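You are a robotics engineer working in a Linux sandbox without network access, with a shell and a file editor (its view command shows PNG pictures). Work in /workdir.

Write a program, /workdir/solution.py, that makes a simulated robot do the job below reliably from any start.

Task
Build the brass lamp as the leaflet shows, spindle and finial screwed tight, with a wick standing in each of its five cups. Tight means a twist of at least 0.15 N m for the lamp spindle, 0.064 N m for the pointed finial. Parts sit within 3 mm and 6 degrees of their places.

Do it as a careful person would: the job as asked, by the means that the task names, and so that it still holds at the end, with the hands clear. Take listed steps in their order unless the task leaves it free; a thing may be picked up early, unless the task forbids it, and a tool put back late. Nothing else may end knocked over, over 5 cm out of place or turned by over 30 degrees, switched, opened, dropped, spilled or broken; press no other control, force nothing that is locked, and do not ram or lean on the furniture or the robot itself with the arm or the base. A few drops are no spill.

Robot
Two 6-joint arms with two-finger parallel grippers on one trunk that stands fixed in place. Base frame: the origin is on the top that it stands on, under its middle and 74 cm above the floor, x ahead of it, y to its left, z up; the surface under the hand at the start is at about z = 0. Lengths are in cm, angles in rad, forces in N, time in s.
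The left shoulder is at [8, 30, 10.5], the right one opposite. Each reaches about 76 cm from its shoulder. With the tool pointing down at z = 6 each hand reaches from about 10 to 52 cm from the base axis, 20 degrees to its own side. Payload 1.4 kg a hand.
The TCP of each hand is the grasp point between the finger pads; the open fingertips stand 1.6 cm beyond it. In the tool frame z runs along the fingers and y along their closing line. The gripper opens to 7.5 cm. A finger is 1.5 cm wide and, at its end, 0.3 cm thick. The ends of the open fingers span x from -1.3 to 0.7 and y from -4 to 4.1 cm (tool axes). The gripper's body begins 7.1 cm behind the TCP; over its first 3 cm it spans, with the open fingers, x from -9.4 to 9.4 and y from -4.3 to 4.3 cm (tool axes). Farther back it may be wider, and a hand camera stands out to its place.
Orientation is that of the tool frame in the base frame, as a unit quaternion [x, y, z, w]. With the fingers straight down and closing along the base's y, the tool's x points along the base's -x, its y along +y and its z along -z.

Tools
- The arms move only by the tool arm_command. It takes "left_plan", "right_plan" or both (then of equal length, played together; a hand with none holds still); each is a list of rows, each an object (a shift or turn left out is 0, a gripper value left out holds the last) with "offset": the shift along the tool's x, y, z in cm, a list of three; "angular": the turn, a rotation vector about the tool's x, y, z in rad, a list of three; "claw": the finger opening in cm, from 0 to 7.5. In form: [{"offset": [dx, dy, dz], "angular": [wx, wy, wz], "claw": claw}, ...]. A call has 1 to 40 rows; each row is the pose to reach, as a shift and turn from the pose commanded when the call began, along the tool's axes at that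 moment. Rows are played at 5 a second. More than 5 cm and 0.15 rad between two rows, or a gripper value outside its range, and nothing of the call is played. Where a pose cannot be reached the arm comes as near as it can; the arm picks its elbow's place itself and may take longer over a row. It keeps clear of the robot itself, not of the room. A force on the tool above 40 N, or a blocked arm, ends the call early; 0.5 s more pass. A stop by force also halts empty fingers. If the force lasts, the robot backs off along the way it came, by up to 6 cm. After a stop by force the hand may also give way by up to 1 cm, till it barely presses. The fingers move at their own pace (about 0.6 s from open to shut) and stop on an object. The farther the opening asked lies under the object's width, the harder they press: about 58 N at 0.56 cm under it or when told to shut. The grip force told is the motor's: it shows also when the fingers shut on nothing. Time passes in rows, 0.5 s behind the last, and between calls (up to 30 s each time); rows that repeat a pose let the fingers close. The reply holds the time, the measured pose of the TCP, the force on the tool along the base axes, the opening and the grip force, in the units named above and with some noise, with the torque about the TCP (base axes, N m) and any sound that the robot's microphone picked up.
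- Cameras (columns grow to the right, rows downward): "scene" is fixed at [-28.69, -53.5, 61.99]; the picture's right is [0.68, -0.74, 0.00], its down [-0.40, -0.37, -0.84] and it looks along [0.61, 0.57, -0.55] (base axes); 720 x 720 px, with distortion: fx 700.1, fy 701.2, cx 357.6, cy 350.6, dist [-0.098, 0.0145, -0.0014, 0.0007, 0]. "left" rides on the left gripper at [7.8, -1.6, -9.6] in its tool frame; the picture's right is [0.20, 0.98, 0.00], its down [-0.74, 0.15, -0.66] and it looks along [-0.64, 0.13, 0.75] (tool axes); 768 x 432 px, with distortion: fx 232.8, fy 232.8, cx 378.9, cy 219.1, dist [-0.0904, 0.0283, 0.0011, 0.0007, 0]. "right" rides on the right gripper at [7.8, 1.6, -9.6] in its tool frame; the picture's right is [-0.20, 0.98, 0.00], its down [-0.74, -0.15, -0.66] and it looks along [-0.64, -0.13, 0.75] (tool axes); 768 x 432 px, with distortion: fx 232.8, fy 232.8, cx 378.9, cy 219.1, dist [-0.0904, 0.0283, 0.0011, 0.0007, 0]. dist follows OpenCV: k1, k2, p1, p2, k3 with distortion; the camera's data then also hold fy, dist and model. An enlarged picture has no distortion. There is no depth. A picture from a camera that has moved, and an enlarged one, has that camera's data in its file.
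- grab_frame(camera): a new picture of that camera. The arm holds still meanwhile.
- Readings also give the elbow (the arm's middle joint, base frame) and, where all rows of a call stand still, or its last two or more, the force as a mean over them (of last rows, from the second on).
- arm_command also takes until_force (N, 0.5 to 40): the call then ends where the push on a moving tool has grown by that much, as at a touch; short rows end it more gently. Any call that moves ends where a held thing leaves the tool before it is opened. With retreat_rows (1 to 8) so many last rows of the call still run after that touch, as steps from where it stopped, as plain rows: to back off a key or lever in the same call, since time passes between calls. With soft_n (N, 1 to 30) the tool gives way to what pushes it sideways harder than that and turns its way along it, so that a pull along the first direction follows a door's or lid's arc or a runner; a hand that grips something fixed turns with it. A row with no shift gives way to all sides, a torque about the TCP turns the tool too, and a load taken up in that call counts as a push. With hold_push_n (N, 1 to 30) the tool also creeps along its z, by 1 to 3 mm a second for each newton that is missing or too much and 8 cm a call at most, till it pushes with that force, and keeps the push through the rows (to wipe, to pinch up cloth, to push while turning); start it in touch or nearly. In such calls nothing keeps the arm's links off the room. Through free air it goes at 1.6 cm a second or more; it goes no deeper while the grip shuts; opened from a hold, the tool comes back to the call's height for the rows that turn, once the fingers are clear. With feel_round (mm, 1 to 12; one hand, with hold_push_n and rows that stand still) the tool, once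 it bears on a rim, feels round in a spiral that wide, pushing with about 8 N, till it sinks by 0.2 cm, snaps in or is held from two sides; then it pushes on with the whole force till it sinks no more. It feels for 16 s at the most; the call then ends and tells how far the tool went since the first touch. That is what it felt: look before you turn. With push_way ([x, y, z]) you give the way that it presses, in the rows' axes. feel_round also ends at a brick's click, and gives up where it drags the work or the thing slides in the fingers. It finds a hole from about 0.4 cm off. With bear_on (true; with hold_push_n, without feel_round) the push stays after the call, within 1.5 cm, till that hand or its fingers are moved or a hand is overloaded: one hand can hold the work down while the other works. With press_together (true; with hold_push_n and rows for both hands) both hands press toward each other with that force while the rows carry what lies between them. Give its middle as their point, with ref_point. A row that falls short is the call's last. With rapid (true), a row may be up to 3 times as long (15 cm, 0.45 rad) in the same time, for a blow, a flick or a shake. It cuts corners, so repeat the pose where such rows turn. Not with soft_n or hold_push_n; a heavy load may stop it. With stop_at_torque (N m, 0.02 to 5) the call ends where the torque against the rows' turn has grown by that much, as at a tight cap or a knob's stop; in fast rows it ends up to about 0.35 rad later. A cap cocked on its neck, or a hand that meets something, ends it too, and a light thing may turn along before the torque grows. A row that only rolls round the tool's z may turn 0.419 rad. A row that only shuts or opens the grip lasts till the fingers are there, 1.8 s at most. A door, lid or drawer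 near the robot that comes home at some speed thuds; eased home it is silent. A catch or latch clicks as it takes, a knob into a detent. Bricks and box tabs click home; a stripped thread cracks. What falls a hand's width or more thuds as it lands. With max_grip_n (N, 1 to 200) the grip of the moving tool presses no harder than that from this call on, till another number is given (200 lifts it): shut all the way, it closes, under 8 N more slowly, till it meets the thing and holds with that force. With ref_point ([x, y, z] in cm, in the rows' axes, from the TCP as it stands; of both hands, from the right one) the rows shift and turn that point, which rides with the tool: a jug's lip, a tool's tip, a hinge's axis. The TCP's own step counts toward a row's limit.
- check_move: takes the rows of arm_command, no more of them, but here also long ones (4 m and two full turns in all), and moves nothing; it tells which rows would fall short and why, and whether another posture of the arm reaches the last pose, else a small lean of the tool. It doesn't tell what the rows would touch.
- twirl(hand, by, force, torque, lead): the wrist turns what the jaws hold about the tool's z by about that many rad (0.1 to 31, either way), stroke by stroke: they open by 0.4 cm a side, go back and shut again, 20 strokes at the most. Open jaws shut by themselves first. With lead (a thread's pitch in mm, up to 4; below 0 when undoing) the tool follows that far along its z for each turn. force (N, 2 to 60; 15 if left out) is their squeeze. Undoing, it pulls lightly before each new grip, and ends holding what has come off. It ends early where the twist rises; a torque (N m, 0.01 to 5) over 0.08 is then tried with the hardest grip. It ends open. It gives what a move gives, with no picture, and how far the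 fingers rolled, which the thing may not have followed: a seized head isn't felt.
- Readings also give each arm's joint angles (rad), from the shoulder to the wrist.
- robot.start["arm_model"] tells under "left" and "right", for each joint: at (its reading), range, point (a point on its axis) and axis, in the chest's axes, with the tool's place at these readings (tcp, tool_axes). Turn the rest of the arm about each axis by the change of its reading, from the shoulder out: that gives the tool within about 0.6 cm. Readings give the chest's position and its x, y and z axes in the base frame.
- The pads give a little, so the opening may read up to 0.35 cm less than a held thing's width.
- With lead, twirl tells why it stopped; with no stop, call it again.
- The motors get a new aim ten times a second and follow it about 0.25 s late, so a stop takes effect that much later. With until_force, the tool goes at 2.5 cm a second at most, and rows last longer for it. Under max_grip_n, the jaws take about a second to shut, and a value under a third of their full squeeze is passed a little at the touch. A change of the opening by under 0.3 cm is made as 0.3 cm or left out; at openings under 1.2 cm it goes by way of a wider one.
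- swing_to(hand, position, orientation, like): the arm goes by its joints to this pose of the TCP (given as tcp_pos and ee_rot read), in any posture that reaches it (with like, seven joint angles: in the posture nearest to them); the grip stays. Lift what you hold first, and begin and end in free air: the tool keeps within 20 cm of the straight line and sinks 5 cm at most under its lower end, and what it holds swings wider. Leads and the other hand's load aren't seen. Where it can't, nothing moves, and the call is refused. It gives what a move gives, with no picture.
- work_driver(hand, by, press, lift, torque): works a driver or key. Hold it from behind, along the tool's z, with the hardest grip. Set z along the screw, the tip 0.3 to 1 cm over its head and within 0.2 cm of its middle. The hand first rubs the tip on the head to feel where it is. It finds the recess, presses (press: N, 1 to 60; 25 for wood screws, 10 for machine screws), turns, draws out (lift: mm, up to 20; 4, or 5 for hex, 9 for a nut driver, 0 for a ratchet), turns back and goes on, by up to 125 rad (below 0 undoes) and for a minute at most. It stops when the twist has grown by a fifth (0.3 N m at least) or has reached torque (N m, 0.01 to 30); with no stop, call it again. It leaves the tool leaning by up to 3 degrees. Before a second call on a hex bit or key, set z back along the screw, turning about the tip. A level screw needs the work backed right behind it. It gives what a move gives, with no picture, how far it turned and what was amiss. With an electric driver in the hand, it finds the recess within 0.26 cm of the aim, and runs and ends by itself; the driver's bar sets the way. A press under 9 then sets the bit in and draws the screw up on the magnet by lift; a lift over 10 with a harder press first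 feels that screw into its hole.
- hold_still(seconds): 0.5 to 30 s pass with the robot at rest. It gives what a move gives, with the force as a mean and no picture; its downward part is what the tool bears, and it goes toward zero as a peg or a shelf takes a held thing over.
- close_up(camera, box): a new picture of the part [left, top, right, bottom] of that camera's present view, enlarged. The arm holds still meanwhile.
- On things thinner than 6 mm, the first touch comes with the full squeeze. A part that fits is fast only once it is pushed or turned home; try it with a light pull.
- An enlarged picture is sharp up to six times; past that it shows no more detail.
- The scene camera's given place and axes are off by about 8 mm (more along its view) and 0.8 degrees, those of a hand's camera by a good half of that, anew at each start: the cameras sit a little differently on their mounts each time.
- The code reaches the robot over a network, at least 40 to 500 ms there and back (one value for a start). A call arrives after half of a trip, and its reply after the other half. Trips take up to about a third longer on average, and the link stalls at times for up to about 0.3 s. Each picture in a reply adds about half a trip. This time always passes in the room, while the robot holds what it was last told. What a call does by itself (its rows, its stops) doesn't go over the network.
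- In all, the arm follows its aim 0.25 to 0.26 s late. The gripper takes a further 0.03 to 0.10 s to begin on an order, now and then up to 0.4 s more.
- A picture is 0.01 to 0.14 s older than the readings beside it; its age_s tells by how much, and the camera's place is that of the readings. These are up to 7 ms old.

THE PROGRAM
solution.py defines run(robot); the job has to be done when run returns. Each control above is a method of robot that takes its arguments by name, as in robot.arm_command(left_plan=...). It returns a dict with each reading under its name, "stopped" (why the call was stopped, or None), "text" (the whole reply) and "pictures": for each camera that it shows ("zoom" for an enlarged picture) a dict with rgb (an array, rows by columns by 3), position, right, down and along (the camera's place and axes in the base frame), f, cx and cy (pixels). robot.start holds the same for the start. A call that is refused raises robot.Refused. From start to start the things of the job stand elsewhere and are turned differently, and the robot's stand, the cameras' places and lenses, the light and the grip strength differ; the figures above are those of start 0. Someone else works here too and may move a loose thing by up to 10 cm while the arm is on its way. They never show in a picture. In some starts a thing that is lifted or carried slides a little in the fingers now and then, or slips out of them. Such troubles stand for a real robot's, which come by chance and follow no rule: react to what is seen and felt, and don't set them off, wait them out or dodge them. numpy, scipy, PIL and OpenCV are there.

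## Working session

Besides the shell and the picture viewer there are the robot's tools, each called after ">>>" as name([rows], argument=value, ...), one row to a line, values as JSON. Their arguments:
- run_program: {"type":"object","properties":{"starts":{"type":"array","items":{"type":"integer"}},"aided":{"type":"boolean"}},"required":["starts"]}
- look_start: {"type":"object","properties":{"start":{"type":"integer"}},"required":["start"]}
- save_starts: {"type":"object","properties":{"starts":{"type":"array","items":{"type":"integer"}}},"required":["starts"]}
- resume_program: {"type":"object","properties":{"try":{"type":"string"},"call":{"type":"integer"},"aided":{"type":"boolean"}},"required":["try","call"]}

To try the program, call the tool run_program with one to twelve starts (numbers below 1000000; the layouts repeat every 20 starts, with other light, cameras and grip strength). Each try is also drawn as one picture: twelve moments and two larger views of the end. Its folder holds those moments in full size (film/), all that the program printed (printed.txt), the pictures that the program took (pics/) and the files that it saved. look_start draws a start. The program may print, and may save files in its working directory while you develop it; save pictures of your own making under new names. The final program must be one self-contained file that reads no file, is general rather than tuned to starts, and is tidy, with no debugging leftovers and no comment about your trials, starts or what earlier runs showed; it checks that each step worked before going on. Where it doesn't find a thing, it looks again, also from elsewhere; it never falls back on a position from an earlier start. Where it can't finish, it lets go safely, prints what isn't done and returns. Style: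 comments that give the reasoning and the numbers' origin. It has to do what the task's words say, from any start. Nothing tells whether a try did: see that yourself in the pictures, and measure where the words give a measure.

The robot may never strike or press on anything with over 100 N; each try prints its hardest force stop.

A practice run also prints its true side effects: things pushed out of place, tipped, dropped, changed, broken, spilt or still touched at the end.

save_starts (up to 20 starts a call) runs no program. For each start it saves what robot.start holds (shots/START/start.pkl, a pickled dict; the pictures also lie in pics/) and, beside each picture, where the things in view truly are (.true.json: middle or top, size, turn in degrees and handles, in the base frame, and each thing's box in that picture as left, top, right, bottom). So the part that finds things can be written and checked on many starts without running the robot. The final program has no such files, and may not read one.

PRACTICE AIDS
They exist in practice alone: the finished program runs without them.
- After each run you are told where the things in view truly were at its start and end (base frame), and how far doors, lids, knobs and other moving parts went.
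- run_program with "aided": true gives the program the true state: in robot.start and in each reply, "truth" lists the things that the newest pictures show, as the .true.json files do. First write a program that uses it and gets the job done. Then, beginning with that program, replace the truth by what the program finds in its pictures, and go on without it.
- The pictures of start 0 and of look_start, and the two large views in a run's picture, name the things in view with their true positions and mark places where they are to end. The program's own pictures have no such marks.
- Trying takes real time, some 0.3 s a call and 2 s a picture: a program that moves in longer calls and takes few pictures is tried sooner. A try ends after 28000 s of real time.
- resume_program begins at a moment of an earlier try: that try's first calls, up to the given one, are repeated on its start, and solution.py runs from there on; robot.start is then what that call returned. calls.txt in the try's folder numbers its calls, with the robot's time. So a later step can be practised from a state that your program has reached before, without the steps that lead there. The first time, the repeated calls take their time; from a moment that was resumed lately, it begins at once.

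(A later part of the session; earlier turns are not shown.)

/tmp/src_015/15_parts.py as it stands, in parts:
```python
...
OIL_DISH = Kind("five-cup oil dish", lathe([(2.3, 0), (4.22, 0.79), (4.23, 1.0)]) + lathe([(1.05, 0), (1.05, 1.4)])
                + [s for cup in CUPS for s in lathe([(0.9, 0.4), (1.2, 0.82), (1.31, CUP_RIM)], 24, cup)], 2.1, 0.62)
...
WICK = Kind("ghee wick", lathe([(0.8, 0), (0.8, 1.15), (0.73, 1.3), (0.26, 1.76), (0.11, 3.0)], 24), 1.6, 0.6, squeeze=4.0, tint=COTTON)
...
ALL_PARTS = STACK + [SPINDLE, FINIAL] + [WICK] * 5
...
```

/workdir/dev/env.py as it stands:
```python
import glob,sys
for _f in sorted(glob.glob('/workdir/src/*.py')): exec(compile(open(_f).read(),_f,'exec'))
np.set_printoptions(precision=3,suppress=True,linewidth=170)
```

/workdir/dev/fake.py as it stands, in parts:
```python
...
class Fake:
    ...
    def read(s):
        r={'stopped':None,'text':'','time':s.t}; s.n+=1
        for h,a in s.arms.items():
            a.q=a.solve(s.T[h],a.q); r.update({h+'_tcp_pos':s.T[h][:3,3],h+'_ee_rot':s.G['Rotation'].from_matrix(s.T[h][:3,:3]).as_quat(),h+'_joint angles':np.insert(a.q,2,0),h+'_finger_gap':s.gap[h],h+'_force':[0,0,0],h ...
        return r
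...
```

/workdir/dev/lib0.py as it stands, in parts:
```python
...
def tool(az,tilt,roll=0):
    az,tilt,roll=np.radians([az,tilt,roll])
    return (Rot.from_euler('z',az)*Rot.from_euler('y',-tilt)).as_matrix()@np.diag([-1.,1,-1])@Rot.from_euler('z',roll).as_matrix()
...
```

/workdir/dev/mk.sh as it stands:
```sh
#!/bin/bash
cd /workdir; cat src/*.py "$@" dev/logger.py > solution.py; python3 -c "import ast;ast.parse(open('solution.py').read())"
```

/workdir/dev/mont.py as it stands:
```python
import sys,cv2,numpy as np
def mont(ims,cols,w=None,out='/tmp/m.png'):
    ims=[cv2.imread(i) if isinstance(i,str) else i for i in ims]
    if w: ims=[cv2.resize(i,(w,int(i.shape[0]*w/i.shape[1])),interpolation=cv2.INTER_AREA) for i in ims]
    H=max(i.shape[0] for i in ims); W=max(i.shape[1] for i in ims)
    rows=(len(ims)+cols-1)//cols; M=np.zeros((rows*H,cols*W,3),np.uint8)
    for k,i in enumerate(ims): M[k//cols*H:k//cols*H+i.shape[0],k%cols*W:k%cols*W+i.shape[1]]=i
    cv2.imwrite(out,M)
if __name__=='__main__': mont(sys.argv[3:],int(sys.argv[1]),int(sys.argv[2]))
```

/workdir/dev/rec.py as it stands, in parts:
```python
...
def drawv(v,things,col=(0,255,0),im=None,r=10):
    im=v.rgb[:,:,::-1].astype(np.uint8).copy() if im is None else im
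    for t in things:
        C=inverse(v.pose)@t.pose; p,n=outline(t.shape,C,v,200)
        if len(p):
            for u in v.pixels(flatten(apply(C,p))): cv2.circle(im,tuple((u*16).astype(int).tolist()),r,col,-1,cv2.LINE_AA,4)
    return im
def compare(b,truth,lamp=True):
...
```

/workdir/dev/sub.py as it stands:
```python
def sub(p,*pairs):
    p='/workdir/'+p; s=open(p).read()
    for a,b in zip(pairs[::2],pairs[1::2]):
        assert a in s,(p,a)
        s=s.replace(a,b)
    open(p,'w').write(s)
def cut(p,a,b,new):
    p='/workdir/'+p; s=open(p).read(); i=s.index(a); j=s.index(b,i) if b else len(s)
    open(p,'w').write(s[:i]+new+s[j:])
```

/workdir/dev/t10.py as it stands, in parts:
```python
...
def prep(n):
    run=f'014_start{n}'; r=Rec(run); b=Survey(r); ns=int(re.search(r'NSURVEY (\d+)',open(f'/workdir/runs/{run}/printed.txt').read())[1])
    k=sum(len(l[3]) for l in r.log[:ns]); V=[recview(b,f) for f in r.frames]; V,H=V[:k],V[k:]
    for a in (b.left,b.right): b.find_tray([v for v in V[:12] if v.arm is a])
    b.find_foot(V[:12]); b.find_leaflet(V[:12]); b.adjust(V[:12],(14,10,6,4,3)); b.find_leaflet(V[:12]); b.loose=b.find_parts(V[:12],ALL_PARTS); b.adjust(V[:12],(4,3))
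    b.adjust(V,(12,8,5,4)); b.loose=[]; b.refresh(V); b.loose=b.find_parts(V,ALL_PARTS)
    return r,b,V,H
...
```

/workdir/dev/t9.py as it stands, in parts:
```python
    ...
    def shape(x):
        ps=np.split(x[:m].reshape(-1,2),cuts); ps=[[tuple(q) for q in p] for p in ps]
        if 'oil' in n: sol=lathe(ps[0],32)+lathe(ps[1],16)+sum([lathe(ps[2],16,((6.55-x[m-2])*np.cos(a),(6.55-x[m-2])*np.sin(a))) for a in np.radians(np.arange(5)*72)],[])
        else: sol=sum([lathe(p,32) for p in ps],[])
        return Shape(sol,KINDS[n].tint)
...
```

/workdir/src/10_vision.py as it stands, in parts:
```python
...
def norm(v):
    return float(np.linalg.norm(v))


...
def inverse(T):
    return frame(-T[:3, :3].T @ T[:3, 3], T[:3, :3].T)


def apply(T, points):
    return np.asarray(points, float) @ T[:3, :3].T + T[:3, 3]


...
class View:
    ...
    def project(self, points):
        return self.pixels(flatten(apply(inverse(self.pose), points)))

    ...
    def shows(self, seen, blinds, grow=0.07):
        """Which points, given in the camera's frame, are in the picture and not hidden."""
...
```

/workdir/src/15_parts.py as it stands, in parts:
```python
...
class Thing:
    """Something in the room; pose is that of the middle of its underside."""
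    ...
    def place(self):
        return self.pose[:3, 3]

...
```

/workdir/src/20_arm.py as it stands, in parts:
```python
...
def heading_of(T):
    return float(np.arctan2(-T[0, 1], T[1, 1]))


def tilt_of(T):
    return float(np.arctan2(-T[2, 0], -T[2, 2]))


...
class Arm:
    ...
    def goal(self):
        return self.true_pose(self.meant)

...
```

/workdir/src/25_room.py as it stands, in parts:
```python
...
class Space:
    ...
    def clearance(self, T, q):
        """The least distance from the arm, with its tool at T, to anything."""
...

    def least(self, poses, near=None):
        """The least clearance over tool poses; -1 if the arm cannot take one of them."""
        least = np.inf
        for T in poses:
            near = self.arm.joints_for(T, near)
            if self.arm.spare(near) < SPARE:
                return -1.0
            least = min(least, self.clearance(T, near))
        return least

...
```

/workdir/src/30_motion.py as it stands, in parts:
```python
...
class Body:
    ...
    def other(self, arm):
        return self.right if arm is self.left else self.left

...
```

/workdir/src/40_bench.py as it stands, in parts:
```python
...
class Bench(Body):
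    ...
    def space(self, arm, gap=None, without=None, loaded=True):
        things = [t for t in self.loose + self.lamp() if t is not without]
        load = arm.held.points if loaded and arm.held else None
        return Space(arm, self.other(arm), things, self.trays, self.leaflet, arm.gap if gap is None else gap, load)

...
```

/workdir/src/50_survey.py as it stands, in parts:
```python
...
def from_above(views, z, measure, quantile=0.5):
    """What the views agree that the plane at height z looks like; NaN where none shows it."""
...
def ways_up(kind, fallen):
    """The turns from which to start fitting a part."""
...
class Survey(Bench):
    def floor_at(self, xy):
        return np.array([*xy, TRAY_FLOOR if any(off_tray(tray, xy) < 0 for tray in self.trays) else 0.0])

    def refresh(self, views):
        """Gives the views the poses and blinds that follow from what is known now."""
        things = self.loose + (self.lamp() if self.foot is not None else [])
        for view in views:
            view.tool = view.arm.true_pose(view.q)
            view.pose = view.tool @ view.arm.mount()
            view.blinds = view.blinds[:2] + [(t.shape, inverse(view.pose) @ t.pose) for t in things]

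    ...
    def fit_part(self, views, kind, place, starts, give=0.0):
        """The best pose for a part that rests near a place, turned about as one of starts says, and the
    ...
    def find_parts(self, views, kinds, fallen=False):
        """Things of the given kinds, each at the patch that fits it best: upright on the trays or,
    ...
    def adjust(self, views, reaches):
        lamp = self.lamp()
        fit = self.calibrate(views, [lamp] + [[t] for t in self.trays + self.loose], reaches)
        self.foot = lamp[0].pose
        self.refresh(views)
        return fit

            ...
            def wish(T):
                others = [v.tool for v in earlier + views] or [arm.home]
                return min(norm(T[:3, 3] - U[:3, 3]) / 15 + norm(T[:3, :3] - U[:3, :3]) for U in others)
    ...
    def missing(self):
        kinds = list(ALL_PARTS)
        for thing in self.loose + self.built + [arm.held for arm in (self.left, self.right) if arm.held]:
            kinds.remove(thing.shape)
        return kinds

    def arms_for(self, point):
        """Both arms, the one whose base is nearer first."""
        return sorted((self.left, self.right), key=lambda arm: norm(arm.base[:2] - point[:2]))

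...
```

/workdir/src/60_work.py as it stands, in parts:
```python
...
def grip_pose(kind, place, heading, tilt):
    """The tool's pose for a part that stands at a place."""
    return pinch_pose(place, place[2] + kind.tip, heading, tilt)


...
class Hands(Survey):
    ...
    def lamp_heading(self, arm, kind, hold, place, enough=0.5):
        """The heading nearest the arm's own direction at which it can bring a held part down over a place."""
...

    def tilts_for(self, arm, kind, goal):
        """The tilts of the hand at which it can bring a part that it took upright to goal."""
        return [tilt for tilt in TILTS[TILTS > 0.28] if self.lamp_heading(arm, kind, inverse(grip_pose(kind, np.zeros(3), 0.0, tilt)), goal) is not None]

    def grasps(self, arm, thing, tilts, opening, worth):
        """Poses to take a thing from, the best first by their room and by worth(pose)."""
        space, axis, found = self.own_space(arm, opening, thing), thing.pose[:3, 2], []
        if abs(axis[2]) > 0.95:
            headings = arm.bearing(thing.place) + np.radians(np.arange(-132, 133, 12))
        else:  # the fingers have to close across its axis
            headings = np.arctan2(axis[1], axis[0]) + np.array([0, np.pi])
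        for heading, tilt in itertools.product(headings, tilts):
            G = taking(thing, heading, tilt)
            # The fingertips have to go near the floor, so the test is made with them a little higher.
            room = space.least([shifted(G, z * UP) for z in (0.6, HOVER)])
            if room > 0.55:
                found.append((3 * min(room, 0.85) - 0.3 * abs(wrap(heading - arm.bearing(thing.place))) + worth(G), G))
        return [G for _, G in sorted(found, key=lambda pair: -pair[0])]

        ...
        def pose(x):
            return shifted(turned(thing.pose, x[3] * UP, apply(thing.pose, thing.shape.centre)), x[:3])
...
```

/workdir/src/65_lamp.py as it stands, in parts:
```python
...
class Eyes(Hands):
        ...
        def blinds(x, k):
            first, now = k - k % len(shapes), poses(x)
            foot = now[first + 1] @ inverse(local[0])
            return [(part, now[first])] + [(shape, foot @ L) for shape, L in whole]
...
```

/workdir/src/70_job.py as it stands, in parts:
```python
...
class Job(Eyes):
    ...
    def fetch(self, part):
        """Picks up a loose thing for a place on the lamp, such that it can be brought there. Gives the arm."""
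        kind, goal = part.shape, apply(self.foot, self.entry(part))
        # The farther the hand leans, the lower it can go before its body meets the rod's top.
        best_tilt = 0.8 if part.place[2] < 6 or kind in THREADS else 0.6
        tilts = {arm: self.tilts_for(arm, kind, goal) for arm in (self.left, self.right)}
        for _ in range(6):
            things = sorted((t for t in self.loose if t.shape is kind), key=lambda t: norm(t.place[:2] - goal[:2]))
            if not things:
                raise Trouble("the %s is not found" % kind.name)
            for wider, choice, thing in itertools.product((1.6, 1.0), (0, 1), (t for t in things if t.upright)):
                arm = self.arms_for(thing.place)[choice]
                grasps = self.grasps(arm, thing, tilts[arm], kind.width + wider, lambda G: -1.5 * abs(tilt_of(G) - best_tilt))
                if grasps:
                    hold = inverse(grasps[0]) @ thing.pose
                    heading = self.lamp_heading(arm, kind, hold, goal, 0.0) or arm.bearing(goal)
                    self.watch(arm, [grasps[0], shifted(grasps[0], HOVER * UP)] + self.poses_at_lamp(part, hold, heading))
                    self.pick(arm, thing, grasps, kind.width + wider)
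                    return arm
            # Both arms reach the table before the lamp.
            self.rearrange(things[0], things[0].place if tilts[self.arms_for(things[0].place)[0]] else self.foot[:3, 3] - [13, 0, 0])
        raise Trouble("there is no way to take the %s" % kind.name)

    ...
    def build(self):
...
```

```bash
cd /workdir; export OMP_NUM_THREADS=1; python3 - <<'E'
exec(open('dev/sub.py').read())
cut('src/60_work.py','    def tilts_for','    def grasps','''    def tilts_for(self, arm, kind, goal):
        """The tilts of the hand at which it can bring a part that it took upright to goal. The part may
        swing a little in the fingers, so the tilts next to them have to do as well."""
        tilts = np.radians(np.arange(14, 51, 4))
        good = [self.lamp_heading(arm, kind, inverse(grip_pose(kind, np.zeros(3), 0.0, tilt)), goal) is not None for tilt in tilts]
        return [tilts[k] for k in range(1, len(tilts) - 1) if all(good[k - 1:k + 2])]

''')
sub('src/25_room.py','def least(self, poses, near=None):','def least(self, poses):','        least = np.inf\n        for T in poses:','        least, near = np.inf, None\n        for T in poses:')
E
(python3 dev/t11.py 10 2 4 5 6 7 8 9 > /tmp/o1.txt 2>&1 &) ; python3 dev/t11.py 11 12 14 16 17 18 19 15 > /tmp/o2.txt 2>&1; sleep 20; cat /tmp/o1.txt /tmp/o2.txt
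```

```text
10 36s sim 650 W drip 9/46 (4.4) bell 16/46 (1.8) vase -5/34 (2.1) W flut 35/34 (0.2) wide 39/34 (0.2) lotu 4/34 (0.2) W five 8/46 (0.2) W lamp 61/46 sweep t54 108 W W poin -53/46 sweep t46 120 ghee -60/34 >l-42 W ghee -64/34 >l-24 W ghee 43/42 >r49 W ghee 22/42 >r61 ghee -1/34 >r54
2 30s sim 630 W drip 2/46 (4.4) bell 6/46 (1.8) W vase -13/34 (2.1) W flut 39/34 (0.2) wide 29/34 (0.2) lotu -3/34 (0.2) W five 9/34 (0.2) lamp 66/46 sweep t46 126 W poin 25/46 sweep t50 120 ghee 50/46 >r94 ghee 43/42 >r33 ghee 22/34 >r56 ghee -2/34 >r70 ghee -18/34 >r63
4 28s sim 643 W drip 13/46 (4.4) bell -12/46 (1.8) vase -13/34 (2.1) W flut 44/34 (0.2) wide 18/34 (0.2) lotu -6/34 (0.2) W five -3/38 (0.2) W lamp 56/46 sweep t50 126 W poin 25/46 sweep t50 114 W ghee -66/34 >l-43 W ghee 15/42 >r25 ghee -9/34 >r40 ghee -23/34 >r52 ghee -38/34 >r44
5 25s sim 633 W drip 0/46 (4.4) bell -34/46 (1.8) W vase -24/34 (2.1) flut 17/34 (0.2) wide -4/34 (0.2) lotu -18/34 (0.2) W five -6/34 (0.2) W lamp -15/46 sweep t46 126 W poin 24/46 sweep t46 120 W ghee 22/25 >r48 ghee -2/34 >r39 ghee -18/34 >r41 ghee -33/34 >r56 ghee -35/34 >r44
6 23s sim 134 W drip 15/46 (4.4) bell -20/46 (1.8) vase -26/34 (2.1) W TROUBLE the left arm finds no place to look from W TROUBLE the left arm finds no place to look from W TROUBLE the left arm finds no place to look from W TROUBLE the left arm finds no place to look from W TROUBLE the left arm finds no place to look from W TROUBLE the left arm finds no place to look from W TROUBLE the left arm finds no place to look from W TROUBLE the left arm finds no place to look from FAIL the left arm finds no place to look from
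7 28s sim 591 W drip 3/46 (4.4) bell -19/46 (1.8) W vase -24/34 (2.1) W flut 37/34 (0.2) wide 13/34 (0.2) lotu -16/34 (0.2) W five 0/34 (0.2) W lamp 59/46 sweep t46 126 W poin 29/46 sweep t46 120 ghee 41/34 >r36 ghee 20/34 >r36 ghee -18/34 >r48 ghee -35/34 >r64 TROUBLE the ghee wick is not found TROUBLE the ghee wick is not found TROUBLE the ghee wick is not found TROUBLE the ghee wick is not found TROUBLE the ghee wick is not found TROUBLE the ghee wick is not found TROUBLE the ghee wick is not found TROUBLE the ghee wick is not found FAIL the ghee wick is not found
8 34s sim 650 W drip 17/42 (4.8) bell 16/46 (2.0) vase -10/34 (2.1) W flut 34/34 (0.2) wide 40/34 (0.2) lotu 1/34 (0.2) W five 7/42 (0.2) W lamp 65/46 sweep t54 120 W poin 34/46 sweep t54 103 W ghee -64/34 >l-46 ghee -66/34 >l-30 W ghee 13/42 >r44 W ghee 0/38 >r56 ghee -13/34 >r49
9 36s sim 596 W drip 15/46 (4.4) bell 2/46 (1.8) W vase -13/34 (2.1) flut 51/34 (0.2) wide 26/34 (0.2) lotu -4/34 (0.2) W five 5/34 (0.2) W lamp 63/46 sweep t46 126 W poin 34/46 sweep t54 120 W ghee -65/34 >l-44 W ghee 39/46 >r26 ghee 5/34 >r50 ghee -25/34 >r63 TROUBLE the ghee wick is not found TROUBLE the ghee wick is not found TROUBLE the ghee wick is not found TROUBLE the ghee wick is not found TROUBLE the ghee wick is not found TROUBLE the ghee wick is not found TROUBLE the ghee wick is not found TROUBLE the ghee wick is not found FAIL the ghee wick is not found
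11 29s sim 639 W drip 4/46 (4.4) bell 7/46 (1.8) W vase -12/34 (2.1) flut 41/34 (0.2) wide 31/34 (0.2) lotu -2/34 (0.2) W five 9/34 (0.2) W lamp 53/46 sweep t46 126 W poin 36/46 sweep t46 114 ghee 47/46 >r30 ghee 41/46 >r91 ghee 21/34 >r68 ghee -1/34 >r54 ghee -15/34 >r61
12 30s sim 634 W drip 13/46 (4.4) bell -9/46 (1.8) W vase -14/34 (2.1) flut 36/34 (0.2) wide 25/34 (0.2) lotu -5/34 (0.2) W five 15/38 (0.2) lamp 71/46 sweep t50 126 W poin 42/46 sweep t50 114 W ghee -64/34 >l-50 W ghee 46/46 >r32 ghee 36/34 >r48 ghee 0/34 >r60 ghee -13/34 >r53
14 33s sim 654 W drip 14/46 (4.3) bell -82/42 (2.1) W vase -7/34 (2.1) W flut 70/34 (0.1) wide -24/29 (0.1) lotu 18/34 (0.1) W five 23/42 (0.1) W lamp 66/46 sweep t54 120 W poin 49/46 sweep t54 103 W ghee -67/34 >l-27 W ghee -69/34 W >l-55 W ghee 38/38 >r66 ghee 16/38 >r54 ghee -8/34 >r60
16 25s sim 634 W drip -1/46 (4.4) bell 2/46 (1.8) W vase -16/34 (2.1) W flut 35/34 (0.2) wide 25/34 (0.2) lotu -7/34 (0.2) W five -1/34 (0.2) W lamp 56/46 sweep t46 126 W poin 27/46 sweep t50 120 ghee 40/34 >r25 ghee 32/34 >r93 ghee -1/34 >r46 ghee -15/34 >r62 ghee -33/34 >r53
17 25s sim 638 W drip 10/46 (4.4) bell -23/46 (1.8) W vase -15/34 (2.1) W flut 30/34 (0.2) wide 8/34 (0.2) lotu -8/34 (0.2) W five 0/34 (0.2) W lamp -10/46 sweep t46 126 W poin 29/46 sweep t50 120 W ghee -69/34 >l-40 W ghee 3/34 >r39 ghee -10/34 >r43 ghee -25/34 >r56 ghee -27/34 >r47
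18 34s sim 646 W drip 11/46 (4.4) bell 21/46 (1.8) W vase -3/34 (2.1) flut 38/34 (0.2) wide 32/34 (0.2) lotu 7/34 (0.2) W five 20/38 (0.2) lamp 61/46 sweep t50 126 W poin 32/46 sweep t50 114 W ghee -59/34 >l-36 W ghee 50/46 >r88 W ghee 43/34 >r73 ghee 23/34 >r61 ghee 0/34 >r68
19 28s sim 647 W drip 11/46 (4.4) bell -10/46 (1.8) W vase -14/34 (2.1) W flut 33/34 (0.2) wide 10/34 (0.2) lotu -7/34 (0.2) W five 0/34 (0.2) W lamp 60/46 sweep t46 126 W poin 29/46 sweep t46 120 W ghee 40/46 W >r107 W ghee 18/34 >r37 ghee -5/34 >r49 ghee -20/34 >r64 ghee -35/34 >r55
15 36s sim 636 W drip -5/46 (4.3) bell -42/46 (1.7) vase -30/38 (1.7) W flut 19/38 (0.1) wide -14/38 (0.1) lotu -25/38 (0.1) W five -11/34 (0.2) W lamp -20/46 sweep t46 126 W poin 18/46 sweep t50 120 W ghee -71/38 >l-40 W ghee -10/34 >r38 ghee -26/34 >r33 ghee -41/34 >r45 ghee -41/34 >r36
```

```bash
cd /workdir; export OMP_NUM_THREADS=1; cat > /tmp/t11c.py <<'E'
src=open('/workdir/dev/t11.py').read().split('for n in map')[0]
exec(src)
class K(J):
    def go_to_first(s,arm,poses):
        poses=list(itertools.islice(poses,30))
        print(arm.side,len(poses),'from',arm.goal[:3,3],np.degrees(arm.meant).round(),'clear',s.space(arm).clearance(arm.goal,arm.meant),'other',s.other(arm).goal[:3,3],[ (T[:3,3].round().tolist(),round(np.degrees(heading_of(T)))) for T in poses[:3]])
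        return super().go_to_first(arm,poses)
    def recover(s,*a): raise SystemExit
n=6
r=Fake(n,globals()); j=K(r); j.n=n; j.out=[]
j.build()
E
python3 /tmp/t11c.py
```

```text
right 30 from [ 23.998 -33.01   20.999] [-13. -34. 110.  72.  83. -11.] clear 5.337992572173965 other [23.998 32.99  20.999] [([13.0, -11.0, 24.0], 31), ([13.0, -9.0, 23.0], 56), ([7.0, -5.0, 24.0], 61)]
left 0 from [19.282  0.093 15.235] [ 66.  -9. 110.  45.  90.  -0.] clear 3.81150210171046 other [ 13.051 -11.229  23.848] []
```

```bash
cd /workdir; export OMP_NUM_THREADS=1; cat > /tmp/t11c.py <<'E'
src=open('/workdir/dev/t11.py').read().split('for n in map')[0]
exec(src)
class K(J):
    def viewpoints(s,arm,points,distances,heights,wish,keep_from=None,tilts=(0.35,1.2)):
        for d,h,t in((distances,heights,tilts),((15,30),heights,tilts),(distances,(20,30),tilts),(distances,heights,(0.2,1.4)),((15,38),(20,30),(0.2,1.4))):
            a=list(super().viewpoints(arm,points,d,h,wish,keep_from,t)); b=list(super().viewpoints(arm,points,d,h,wish,None,t))
            print(arm.side,d,h,t,len(a),len(b),[ (T[:3,3].round().tolist(),round(np.degrees(heading_of(T))),round(np.degrees(tilt_of(T))),round(wish(T),2)) for T in a[:3]])
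        return super().viewpoints(arm,points,distances,heights,wish,keep_from,tilts)
    def recover(s,*a): raise SystemExit
n=6
r=Fake(n,globals()); j=K(r); j.n=n; j.out=[]
j.build()
E
python3 /tmp/t11c.py
```

```text
right (20, 38) (19.9, 25.4) (0.35, 1.2) 76 66 [([13.0, -11.0, 24.0], 31, 56, np.float64(0.74)), ([13.0, -9.0, 23.0], 56, 62, np.float64(0.72)), ([7.0, -5.0, 24.0], 61, 67, np.float64(0.7))]
right (15, 30) (19.9, 25.4) (0.35, 1.2) 74 95 [([9.0, -5.0, 26.0], 33, 53, np.float64(0.72)), ([11.0, -11.0, 21.0], 44, 46, np.float64(0.71)), ([12.0, -10.0, 25.0], 44, 50, np.float64(0.71))]
right (20, 38) (20, 30) (0.35, 1.2) 74 82 [([9.0, -5.0, 24.0], 39, 53, np.float64(0.73)), ([9.0, -5.0, 27.0], 43, 65, np.float64(0.7)), ([16.0, -10.0, 25.0], 49, 62, np.float64(0.7))]
right (20, 38) (19.9, 25.4) (0.2, 1.4) 47 64 [([14.0, -8.0, 26.0], 47, 68, np.float64(0.74)), ([11.0, -9.0, 25.0], 44, 70, np.float64(0.73)), ([13.0, -12.0, 20.0], 54, 39, np.float64(0.68))]
right (15, 38) (20, 30) (0.2, 1.4) 35 64 [([12.0, -12.0, 25.0], 45, 64, np.float64(0.67)), ([7.0, -4.0, 27.0], 40, 72, np.float64(0.66)), ([5.0, -5.0, 27.0], 45, 68, np.float64(0.64))]
left (20, 38) (19.9, 25.4) (0.35, 1.2) 0 105 []
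left (15, 30) (19.9, 25.4) (0.35, 1.2) 0 92 []
left (20, 38) (20, 30) (0.35, 1.2) 0 105 []
left (20, 38) (19.9, 25.4) (0.2, 1.4) 0 85 []
left (15, 38) (20, 30) (0.2, 1.4) 0 83 []
```

```bash
cd /workdir; export OMP_NUM_THREADS=1; cat > /tmp/t11c.py <<'E'
src=open('/workdir/dev/t11.py').read().split('for n in map')[0]
exec(src)
class K(J):
    def watch(s,worker,poses):
        print(worker.side,[(T[:3,3].round().tolist(),round(np.degrees(heading_of(T))),round(np.degrees(tilt_of(T)))) for T in poses])
        return super().watch(worker,poses)
    def recover(s,*a):
        print([(t.shape.name,t.place[:2].round(1).tolist()) for t in s.loose],[t.place for t in s.trays],s.foot[:3,3])
        raise SystemExit
n=6
r=Fake(n,globals()); j=K(r); j.n=n; j.out=[]
j.build()
E
python3 /tmp/t11c.py | tail -3
```

```text
left [([21.0, -3.0, 9.0], -66, 34), ([21.0, -3.0, 23.0], -66, 34)]
right [([18.0, 31.0, 2.0], 91, 46), ([18.0, 31.0, 7.0], 91, 46), ([20.0, -4.0, 12.0], 61, 46), ([20.0, -4.0, 23.0], 61, 46)]
[('fluted ball', [17.7, 32.0]), ('wide ring', [19.1, 24.1]), ('lotus piece', [27.0, 21.6]), ('five-cup oil dish', [27.9, -35.1]), ('ghee wick', [17.9, -28.2]), ('ghee wick', [17.4, -33.1]), ('ghee wick', [16.8, -38.1]), ('lamp spindle', [32.5, -21.2]), ('pointed finial', [26.0, -20.5]), ('ghee wick', [19.0, -18.2]), ('ghee wick', [18.5, -23.2])] [array([ 25.1, -29. ,   0. ]), array([25.2, 24.7,  0. ])] [20.7 -3.1  0. ]
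```

```bash
cd /workdir; export OMP_NUM_THREADS=1; python3 - <<'E'
exec(open('dev/sub.py').read())
sub('src/70_job.py','''                arm = self.arms_for(thing.place)[choice]
''','''                arm = self.arms_for(thing.place)[choice]
                if choice and norm(thing.place - self.other(arm).base) < 15:  # right under the other arm
                    continue
''')
E
python3 dev/t11.py 6 2>&1 | cut -c1-600; cat dev/t10.py; cat dev/rec.py; ls shots
```

```text
6 11s sim 153 W drip 15/46 (4.4) bell -20/46 (1.8) vase -26/34 (2.1) REARRANGE fluted ball flut 33/-22 TROUBLE the fluted ball is not found TROUBLE the fluted ball is not found TROUBLE the fluted ball is not found TROUBLE the fluted ball is not found TROUBLE the fluted ball is not found TROUBLE the fluted ball is not found TROUBLE the fluted ball is not found TROUBLE the fluted ball is not found FAIL the fluted ball is not found
exec(open('/workdir/dev/rec.py').read())
import re
def prep(n):
    run=f'014_start{n}'; r=Rec(run); b=Survey(r); ns=int(re.search(r'NSURVEY (\d+)',open(f'/workdir/runs/{run}/printed.txt').read())[1])
    k=sum(len(l[3]) for l in r.log[:ns]); V=[recview(b,f) for f in r.frames]; V,H=V[:k],V[k:]
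    for a in (b.left,b.right): b.find_tray([v for v in V[:12] if v.arm is a])
    b.find_foot(V[:12]); b.find_leaflet(V[:12]); b.adjust(V[:12],(14,10,6,4,3)); b.find_leaflet(V[:12]); b.loose=b.find_parts(V[:12],ALL_PARTS); b.adjust(V[:12],(4,3))
    b.adjust(V,(12,8,5,4)); b.loose=[]; b.refresh(V); b.loose=b.find_parts(V,ALL_PARTS)
    return r,b,V,H
def holdout(b,H):
    b.refresh(H); out=[]
    for v in H:
        isrod=v.tool[2,3]>16
        t=b.lamp()[1] if isrod else min(b.loose,key=lambda t:norm(v.project(t.place+t.shape.middle)-v.size/2))
        if isrod: t=Thing(rod(14),t.pose)
        v.blinds=[bl for bl in v.blinds if bl[0].tint is not None]
        f=Fit([(v,t.shape)],lambda x:[shifted(inverse(v.pose)@t.pose,[x[0],x[1],0])],[0,0],[.5,.5],(30,20,10,7,5))
        out.append((isrod,v.arm.side,*f.x,f.support[0]))
    return out
def show(tag,b,r,H):
    o=holdout(b,H); P=np.array([x[2:4] for x in o if not x[0]]); Q=np.array([x[2:4] for x in o if x[0]])
    print('  %-10s'%tag,compare(b,r.truth),'| parts rms',np.sqrt((P**2).mean(0)).round(2),'rod',np.sqrt((Q**2).mean(0)).round(2),'max %.2f'%np.abs(Q).max(),'mountL',b.left.errors[6:9].round(2),'R',b.right.errors[6:9].round(2),'sag',b.left.errors[18].round(2),b.right.errors[18].round(2),flush=True)
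if __name__=='__main__':
  for n in sys.argv[1:]:
    r,b,V,H=prep(n); S=np.sort(b.scores,1); print(n,'margin',(S[:9,-1]-S[:9,-2]).round(2),'wicks',S[9,-6:].round(2))
    b.adjust(V,(5,4,3)); show('all',b,r,H)
    Z=[v for v in V if v.zoom]; b.adjust(Z,(5,4,3)); show('zoom',b,r,H)
    g=[v.gap for v in V]
    for v in V: v.gap=0
    b.adjust(V,(5,4,3)); show('nofing',b,r,H)
    b.adjust(Z,(5,4,3)); show('zoomnofing',b,r,H)
exec(open('/workdir/dev/env.py').read())
import pickle,time,sys,json,os
sys.path.insert(0,'/workdir/dev')
import load
from mont import mont
class Rec:
    class Refused(Exception): pass
    def __init__(s,run):
        s.start=pickle.load(open(f'/workdir/runs/{run}/start.pkl','rb'))
        for c,p in s.start['pictures'].items(): p['rgb']=cv2.imread(f'/workdir/runs/{run}/pics/000_{c}.png')[:,:,::-1]
        s.frames=load.frames(run); s.log=pickle.load(open(f'/workdir/runs/{run}/log.pkl','rb'))
        T={}
        for r in [s.start]+[l[2] for l in s.log]:
            for t in r.get('truth') or []: T.setdefault((t['name'],tuple(np.round(t['centre'][:2]))),t)
        s.truth=list(T.values())
def recview(b,f):
    arm=b.left if f['cam']=='left' else b.right
    b.left.take(f['read']); b.right.take(f['read'])
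    v=b.view(arm,dict(f['pic'],rgb=cv2.imread(f['file'])[:,:,::-1])); v.file=f['file']; v.zoom=f['zoom']; v.truth=f['truth']; return v
def drawv(v,things,col=(0,255,0),im=None,r=10):
    im=v.rgb[:,:,::-1].astype(np.uint8).copy() if im is None else im
    for t in things:
        C=inverse(v.pose)@t.pose; p,n=outline(t.shape,C,v,200)
        if len(p):
            for u in v.pixels(flatten(apply(C,p))): cv2.circle(im,tuple((u*16).astype(int).tolist()),r,col,-1,cv2.LINE_AA,4)
    return im
def compare(b,truth,lamp=True):
    P=[];Q=[];names=[]
    for t in b.loose+[Thing(FOOT,b.foot)]:
        name=getattr(t.shape,'name','lamp foot'); c=[np.array(u['centre'][:2]) for u in truth if u['name']==name]
        if not c: continue
        P.append(t.place[:2]); Q.append(min(c,key=lambda c:norm(c-t.place[:2]))); names.append(name)
    P,Q=np.array(P),np.array(Q); k=np.array(['oil' not in n for n in names])&(np.linalg.norm(P-Q,axis=1)<3.5)
    a,c=P[k].mean(0),Q[k].mean(0); u,_,v=np.linalg.svd((P[k]-a).T@(Q[k]-c)); e=np.linalg.norm((P-a)@u@v+c-Q,axis=1)
    return 'n %d rms %.2f max %.2f %s shift %s'%(len(P),np.sqrt((e[k]**2).mean()),e[['oil' not in n for n in names]].max(),names[np.argmax(e*np.array(['oil' not in n for n in names]))],(a-c).round(1))
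0
1
10
11
12
13
14
15
16
17
18
19
2
3
4
5
6
7
8
9
```

```bash
cd /workdir; export OMP_NUM_THREADS=1; cat > dev/t14.py <<'E'
exec(open('/workdir/dev/t10.py').read().split("if __name__")[0])
Survey.note=lambda *a:None
for n in sys.argv[1:]:
    t=time.time(); r,b,V,H=prep(n); b.adjust(V,(5,4,3)); print(n,'%.0fs'%(time.time()-t),len(b.loose),compare(b,r.truth),flush=True)
E
(python3 dev/t14.py 1 13 15 > /tmp/o1.txt 2>&1 &); python3 dev/t14.py 18 4 6; sleep 5; cat /tmp/o1.txt; dev/mk.sh
```

```text
18 32s 14 n 15 rms 0.06 max 0.09 ghee wick shift [0.4 0. ]
4 29s 14 n 15 rms 0.05 max 0.13 ghee wick shift [ 0.1 -0.1]
6 24s 13 n 14 rms 0.06 max 0.12 ghee wick shift [-0.  -0.1]
1 31s 13 n 14 rms 0.04 max 0.07 vase piece shift [-1.4 -0.3]
13 27s 14 n 15 rms 0.07 max 0.15 drip dish shift [-0.3  0.2]
15 25s 14 n 15 rms 0.09 max 0.15 ghee wick shift [ 0.  -0.1]
```

```bash
cd /workdir; export OMP_NUM_THREADS=1; cat > /tmp/t14b.py <<'E'
exec(open('/workdir/dev/t10.py').read().split("if __name__")[0])
Survey.note=lambda *a:None
n=sys.argv[1]
r,b,V,H=prep(n)
for a in (b.left,b.right): a.held=None
print([k.name for k in b.missing()]); print([(t['name'],t['centre'][:2]) for t in r.truth if 'wick' in t['name']]); print([t.place[:2].round(1).tolist() for t in b.loose if t.shape is WICK])
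b.loose=[]; b.refresh(V); Survey.note=lambda s,*a:print(a)
b.find_parts(V,ALL_PARTS)
for t in r.truth:
    if 'wick' in t['name']: print(t['centre'][:2],b.fit_part(V,WICK,b.floor_at(np.array(t['centre'][:2])),[np.eye(3)])[0])
ch=from_above(V,1.3,paleness,0.35); cv2.imwrite(f'/tmp/ch{n}.png',cv2.resize((np.nan_to_num(ch)*255).astype(np.uint8),None,fx=3,fy=3,interpolation=0))
E
(python3 /tmp/t14b.py 1 > /tmp/o1.txt 2>&1 &); python3 /tmp/t14b.py 6; sleep 8; cat /tmp/o1.txt
```

```text
['ghee wick']
[('ghee wick', [17.9, -28.2]), ('ghee wick', [17.4, -33.1]), ('ghee wick', [16.8, -38.1]), ('ghee wick', [19.0, -18.2]), ('ghee wick', [18.5, -23.2])]
[[18.3, -23.3], [16.6, -38.3], [17.7, -28.3], [18.9, -18.3]]
('spots', [([29.2, 31.8], 4.8), ([27.8, -34.9], 3.9), ([19.6, 24.3], 2.4), ([20.6, 16.3], 2.0), ([18.4, 32.4], 1.4), ([27.9, 21.7], 1.4), ([32.8, 16.8], 1.4), ([26.3, -20.3], 1.1), ([32.8, -21.0], 1.1), ([33.4, -35.6], 1.1), ([29.0, -40.4], 0.9), ([29.7, -29.5], 0.6), ([19.2, -18.2], 0.9), ([17.0, -38.0], 0.8), ([18.0, -28.0], 0.8), ([18.8, -23.2], 0.8)], '')
[17.9, -28.2] 0.7495959401130676
[17.4, -33.1] 0.44287168979644775
[16.8, -38.1] 0.7917865514755249
[19.0, -18.2] 0.6747234463691711
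[18.5, -23.2] 0.8022353649139404
['five-cup oil dish']
[('ghee wick', [22.7, -14.8]), ('ghee wick', [23.2, -19.8]), ('ghee wick', [24.1, -29.7]), ('ghee wick', [24.6, -34.7]), ('ghee wick', [23.7, -24.8])]
[[22.5, -30.0], [21.7, -20.1], [23.0, -35.0], [21.2, -15.2], [22.1, -25.1]]
('spots', [([33.4, 34.2], 4.7), ([33.5, -29.5], 4.0), ([23.2, 27.7], 2.3), ([23.4, 19.8], 2.0), ([35.5, 19.1], 1.4), ([22.8, 35.8], 1.3), ([29.1, -15.7], 1.1), ([30.6, 24.4], 1.1), ([39.0, -28.9], 1.1), ([34.8, -24.0], 0.8), ([35.8, -34.8], 0.8), ([35.8, -14.8], 0.8), ([21.4, -14.8], 0.8), ([22.0, -19.8], 0.8), ([22.6, -24.8], 0.8), ([22.8, -29.8], 0.8), ([23.6, -34.8], 0.8)], '')
[22.7, -14.8] 0.7718768119812012
[23.2, -19.8] 0.1701112985610962
[24.1, -29.7] 0.8887375593185425
[24.6, -34.7] 0.38280683755874634
[23.7, -24.8] 0.6084743738174438
```

```bash
cd /workdir; export OMP_NUM_THREADS=1; cat > /tmp/t14c.py <<'E'
exec(open('/workdir/dev/t10.py').read().split("if __name__")[0])
Survey.note=lambda *a:None
n=sys.argv[1]
r,b,V,H=prep(n)
name=sys.argv[2]; xy=np.array([float(sys.argv[3]),float(sys.argv[4])]); kind=OIL_DISH if name=='oil' else WICK
print([(t['name'],t['centre'],t['yaw']) for t in r.truth if name in t['name']])
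b.loose=[]; b.refresh(V)
for ax in ways_up(kind,False): 
    s,P=b.fit_part(V,kind,b.floor_at(xy),[ax]); print(s,P[:3,3],np.degrees(np.arctan2(P[1,0],P[0,0])))
s,P=b.fit_part(V,kind,b.floor_at(xy),ways_up(kind,False))
middle=P[:3,3]+kind.centre
views = [v for v in V if v.shows(apply(inverse(v.pose), [middle]), v.blinds[:2])[0]]
views = sorted(views, key=lambda v: norm(v.pose[:3, 3] - middle) / v.f[0])[:8]
ims=[]
for v in views:
    im=drawv(v,[Thing(kind,P)]); c=v.project(middle).astype(int); h=int(max(kind.radius*1.3,3)*v.f[0]/norm(v.pose[:3,3]-middle))
    im=cv2.copyMakeBorder(im,400,400,400,400,0)[c[1]+400-h:c[1]+400+h,c[0]+400-h:c[0]+400+h]; ims.append(cv2.resize(im,(300,300))[::-1,::-1])
ims+= [ims[0]*0]*(8-len(ims))
cv2.imwrite(f'/tmp/v{n}.png',np.vstack([np.hstack(ims[:4]),np.hstack(ims[4:])]))
E
(python3 /tmp/t14c.py 1 oil 33.5 -29.5 > /tmp/o1.txt 2>&1 &); python3 /tmp/t14c.py 6 wick 17.2 -33.2; sleep 8; cat /tmp/o1.txt; python3 dev/mont.py 1 1000 /tmp/v1.png /tmp/v6.png
```

```text
[('ghee wick', [17.9, -28.2, 1.9], 84.0), ('ghee wick', [17.4, -33.1, 1.9], 84.0), ('ghee wick', [16.8, -38.1, 1.9], 84.0), ('ghee wick', [19.0, -18.2, 1.9], 84.0), ('ghee wick', [18.5, -23.2, 1.9], 84.0)]
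0.43887826800346375 [ 17.161 -33.326   0.4  ] -1.7511661927300224
[('five-cup oil dish', [34.9, -29.5, 1.1], -84.0)]
0.3871172368526459 [ 33.096 -29.787   0.4  ] 1.7621879104308784
0.399556964635849 [ 33.066 -29.831   0.4  ] 9.330422465105487
0.16557125747203827 [ 33.056 -29.767   0.4  ] 31.139117591988207
0.11846094578504562 [ 33.456 -29.212   0.4  ] 56.80701675405089
```

View /tmp/m.png

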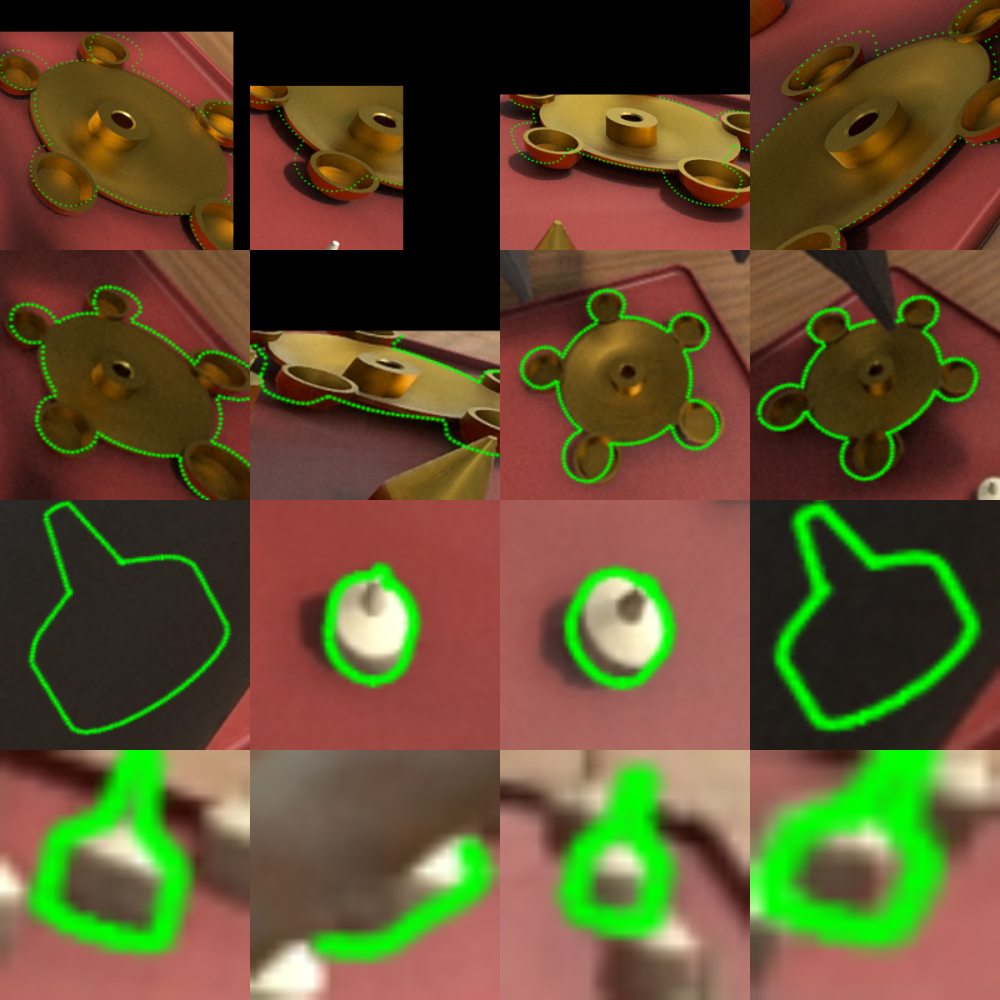

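```bash
cd /workdir; export OMP_NUM_THREADS=1; cat > /tmp/t14d.py <<'E'
exec(open('/workdir/dev/t10.py').read().split("if __name__")[0])
Survey.note=lambda *a:None
for n in sys.argv[1:]:
    r,b,V,H=prep(n); b.adjust(V,(5,4,3))
    if n=='6':
        middle=np.array([17.2,-33.3,1.4])
        views = [v for v in V if v.shows(apply(inverse(v.pose), [middle]), v.blinds[:2])[0]]
        views = sorted(views, key=lambda v: norm(v.pose[:3, 3] - middle) / v.f[0]); print([(v.file,v.tool[:3,3].round(),np.degrees([heading_of(v.tool),tilt_of(v.tool)]).round()) for v in views[:4]])
    for v in V: v.blinds=v.blinds[:2]
    pickle.dump((dict(trays=[t.pose for t in b.trays],foot=b.foot,leaflet=b.leaflet,eL=b.left.errors,eR=b.right.errors,loose=[(t.shape.name,t.pose) for t in b.loose]),len(V)),open(f'/tmp/sv{n}.pkl','wb'))
E
(python3 /tmp/t14d.py 1 13 15 > /tmp/o1.txt 2>&1 &); python3 /tmp/t14d.py 6 18 4; cat /tmp/o1.txt
```

```text
[('/workdir/runs/014_start6/pics/101_zoom.png', array([  0., -44.,  11.]), array([-48.,  32.])), ('/workdir/runs/014_start6/pics/035_right.png', array([ 20., -30.,  14.]), array([-0., 13.])), ('/workdir/runs/014_start6/pics/038_right.png', array([ 25., -32.,  15.]), array([-34.,  10.])), ('/workdir/runs/014_start6/pics/100_right.png', array([  0., -44.,  11.]), array([-48.,  32.]))]
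```

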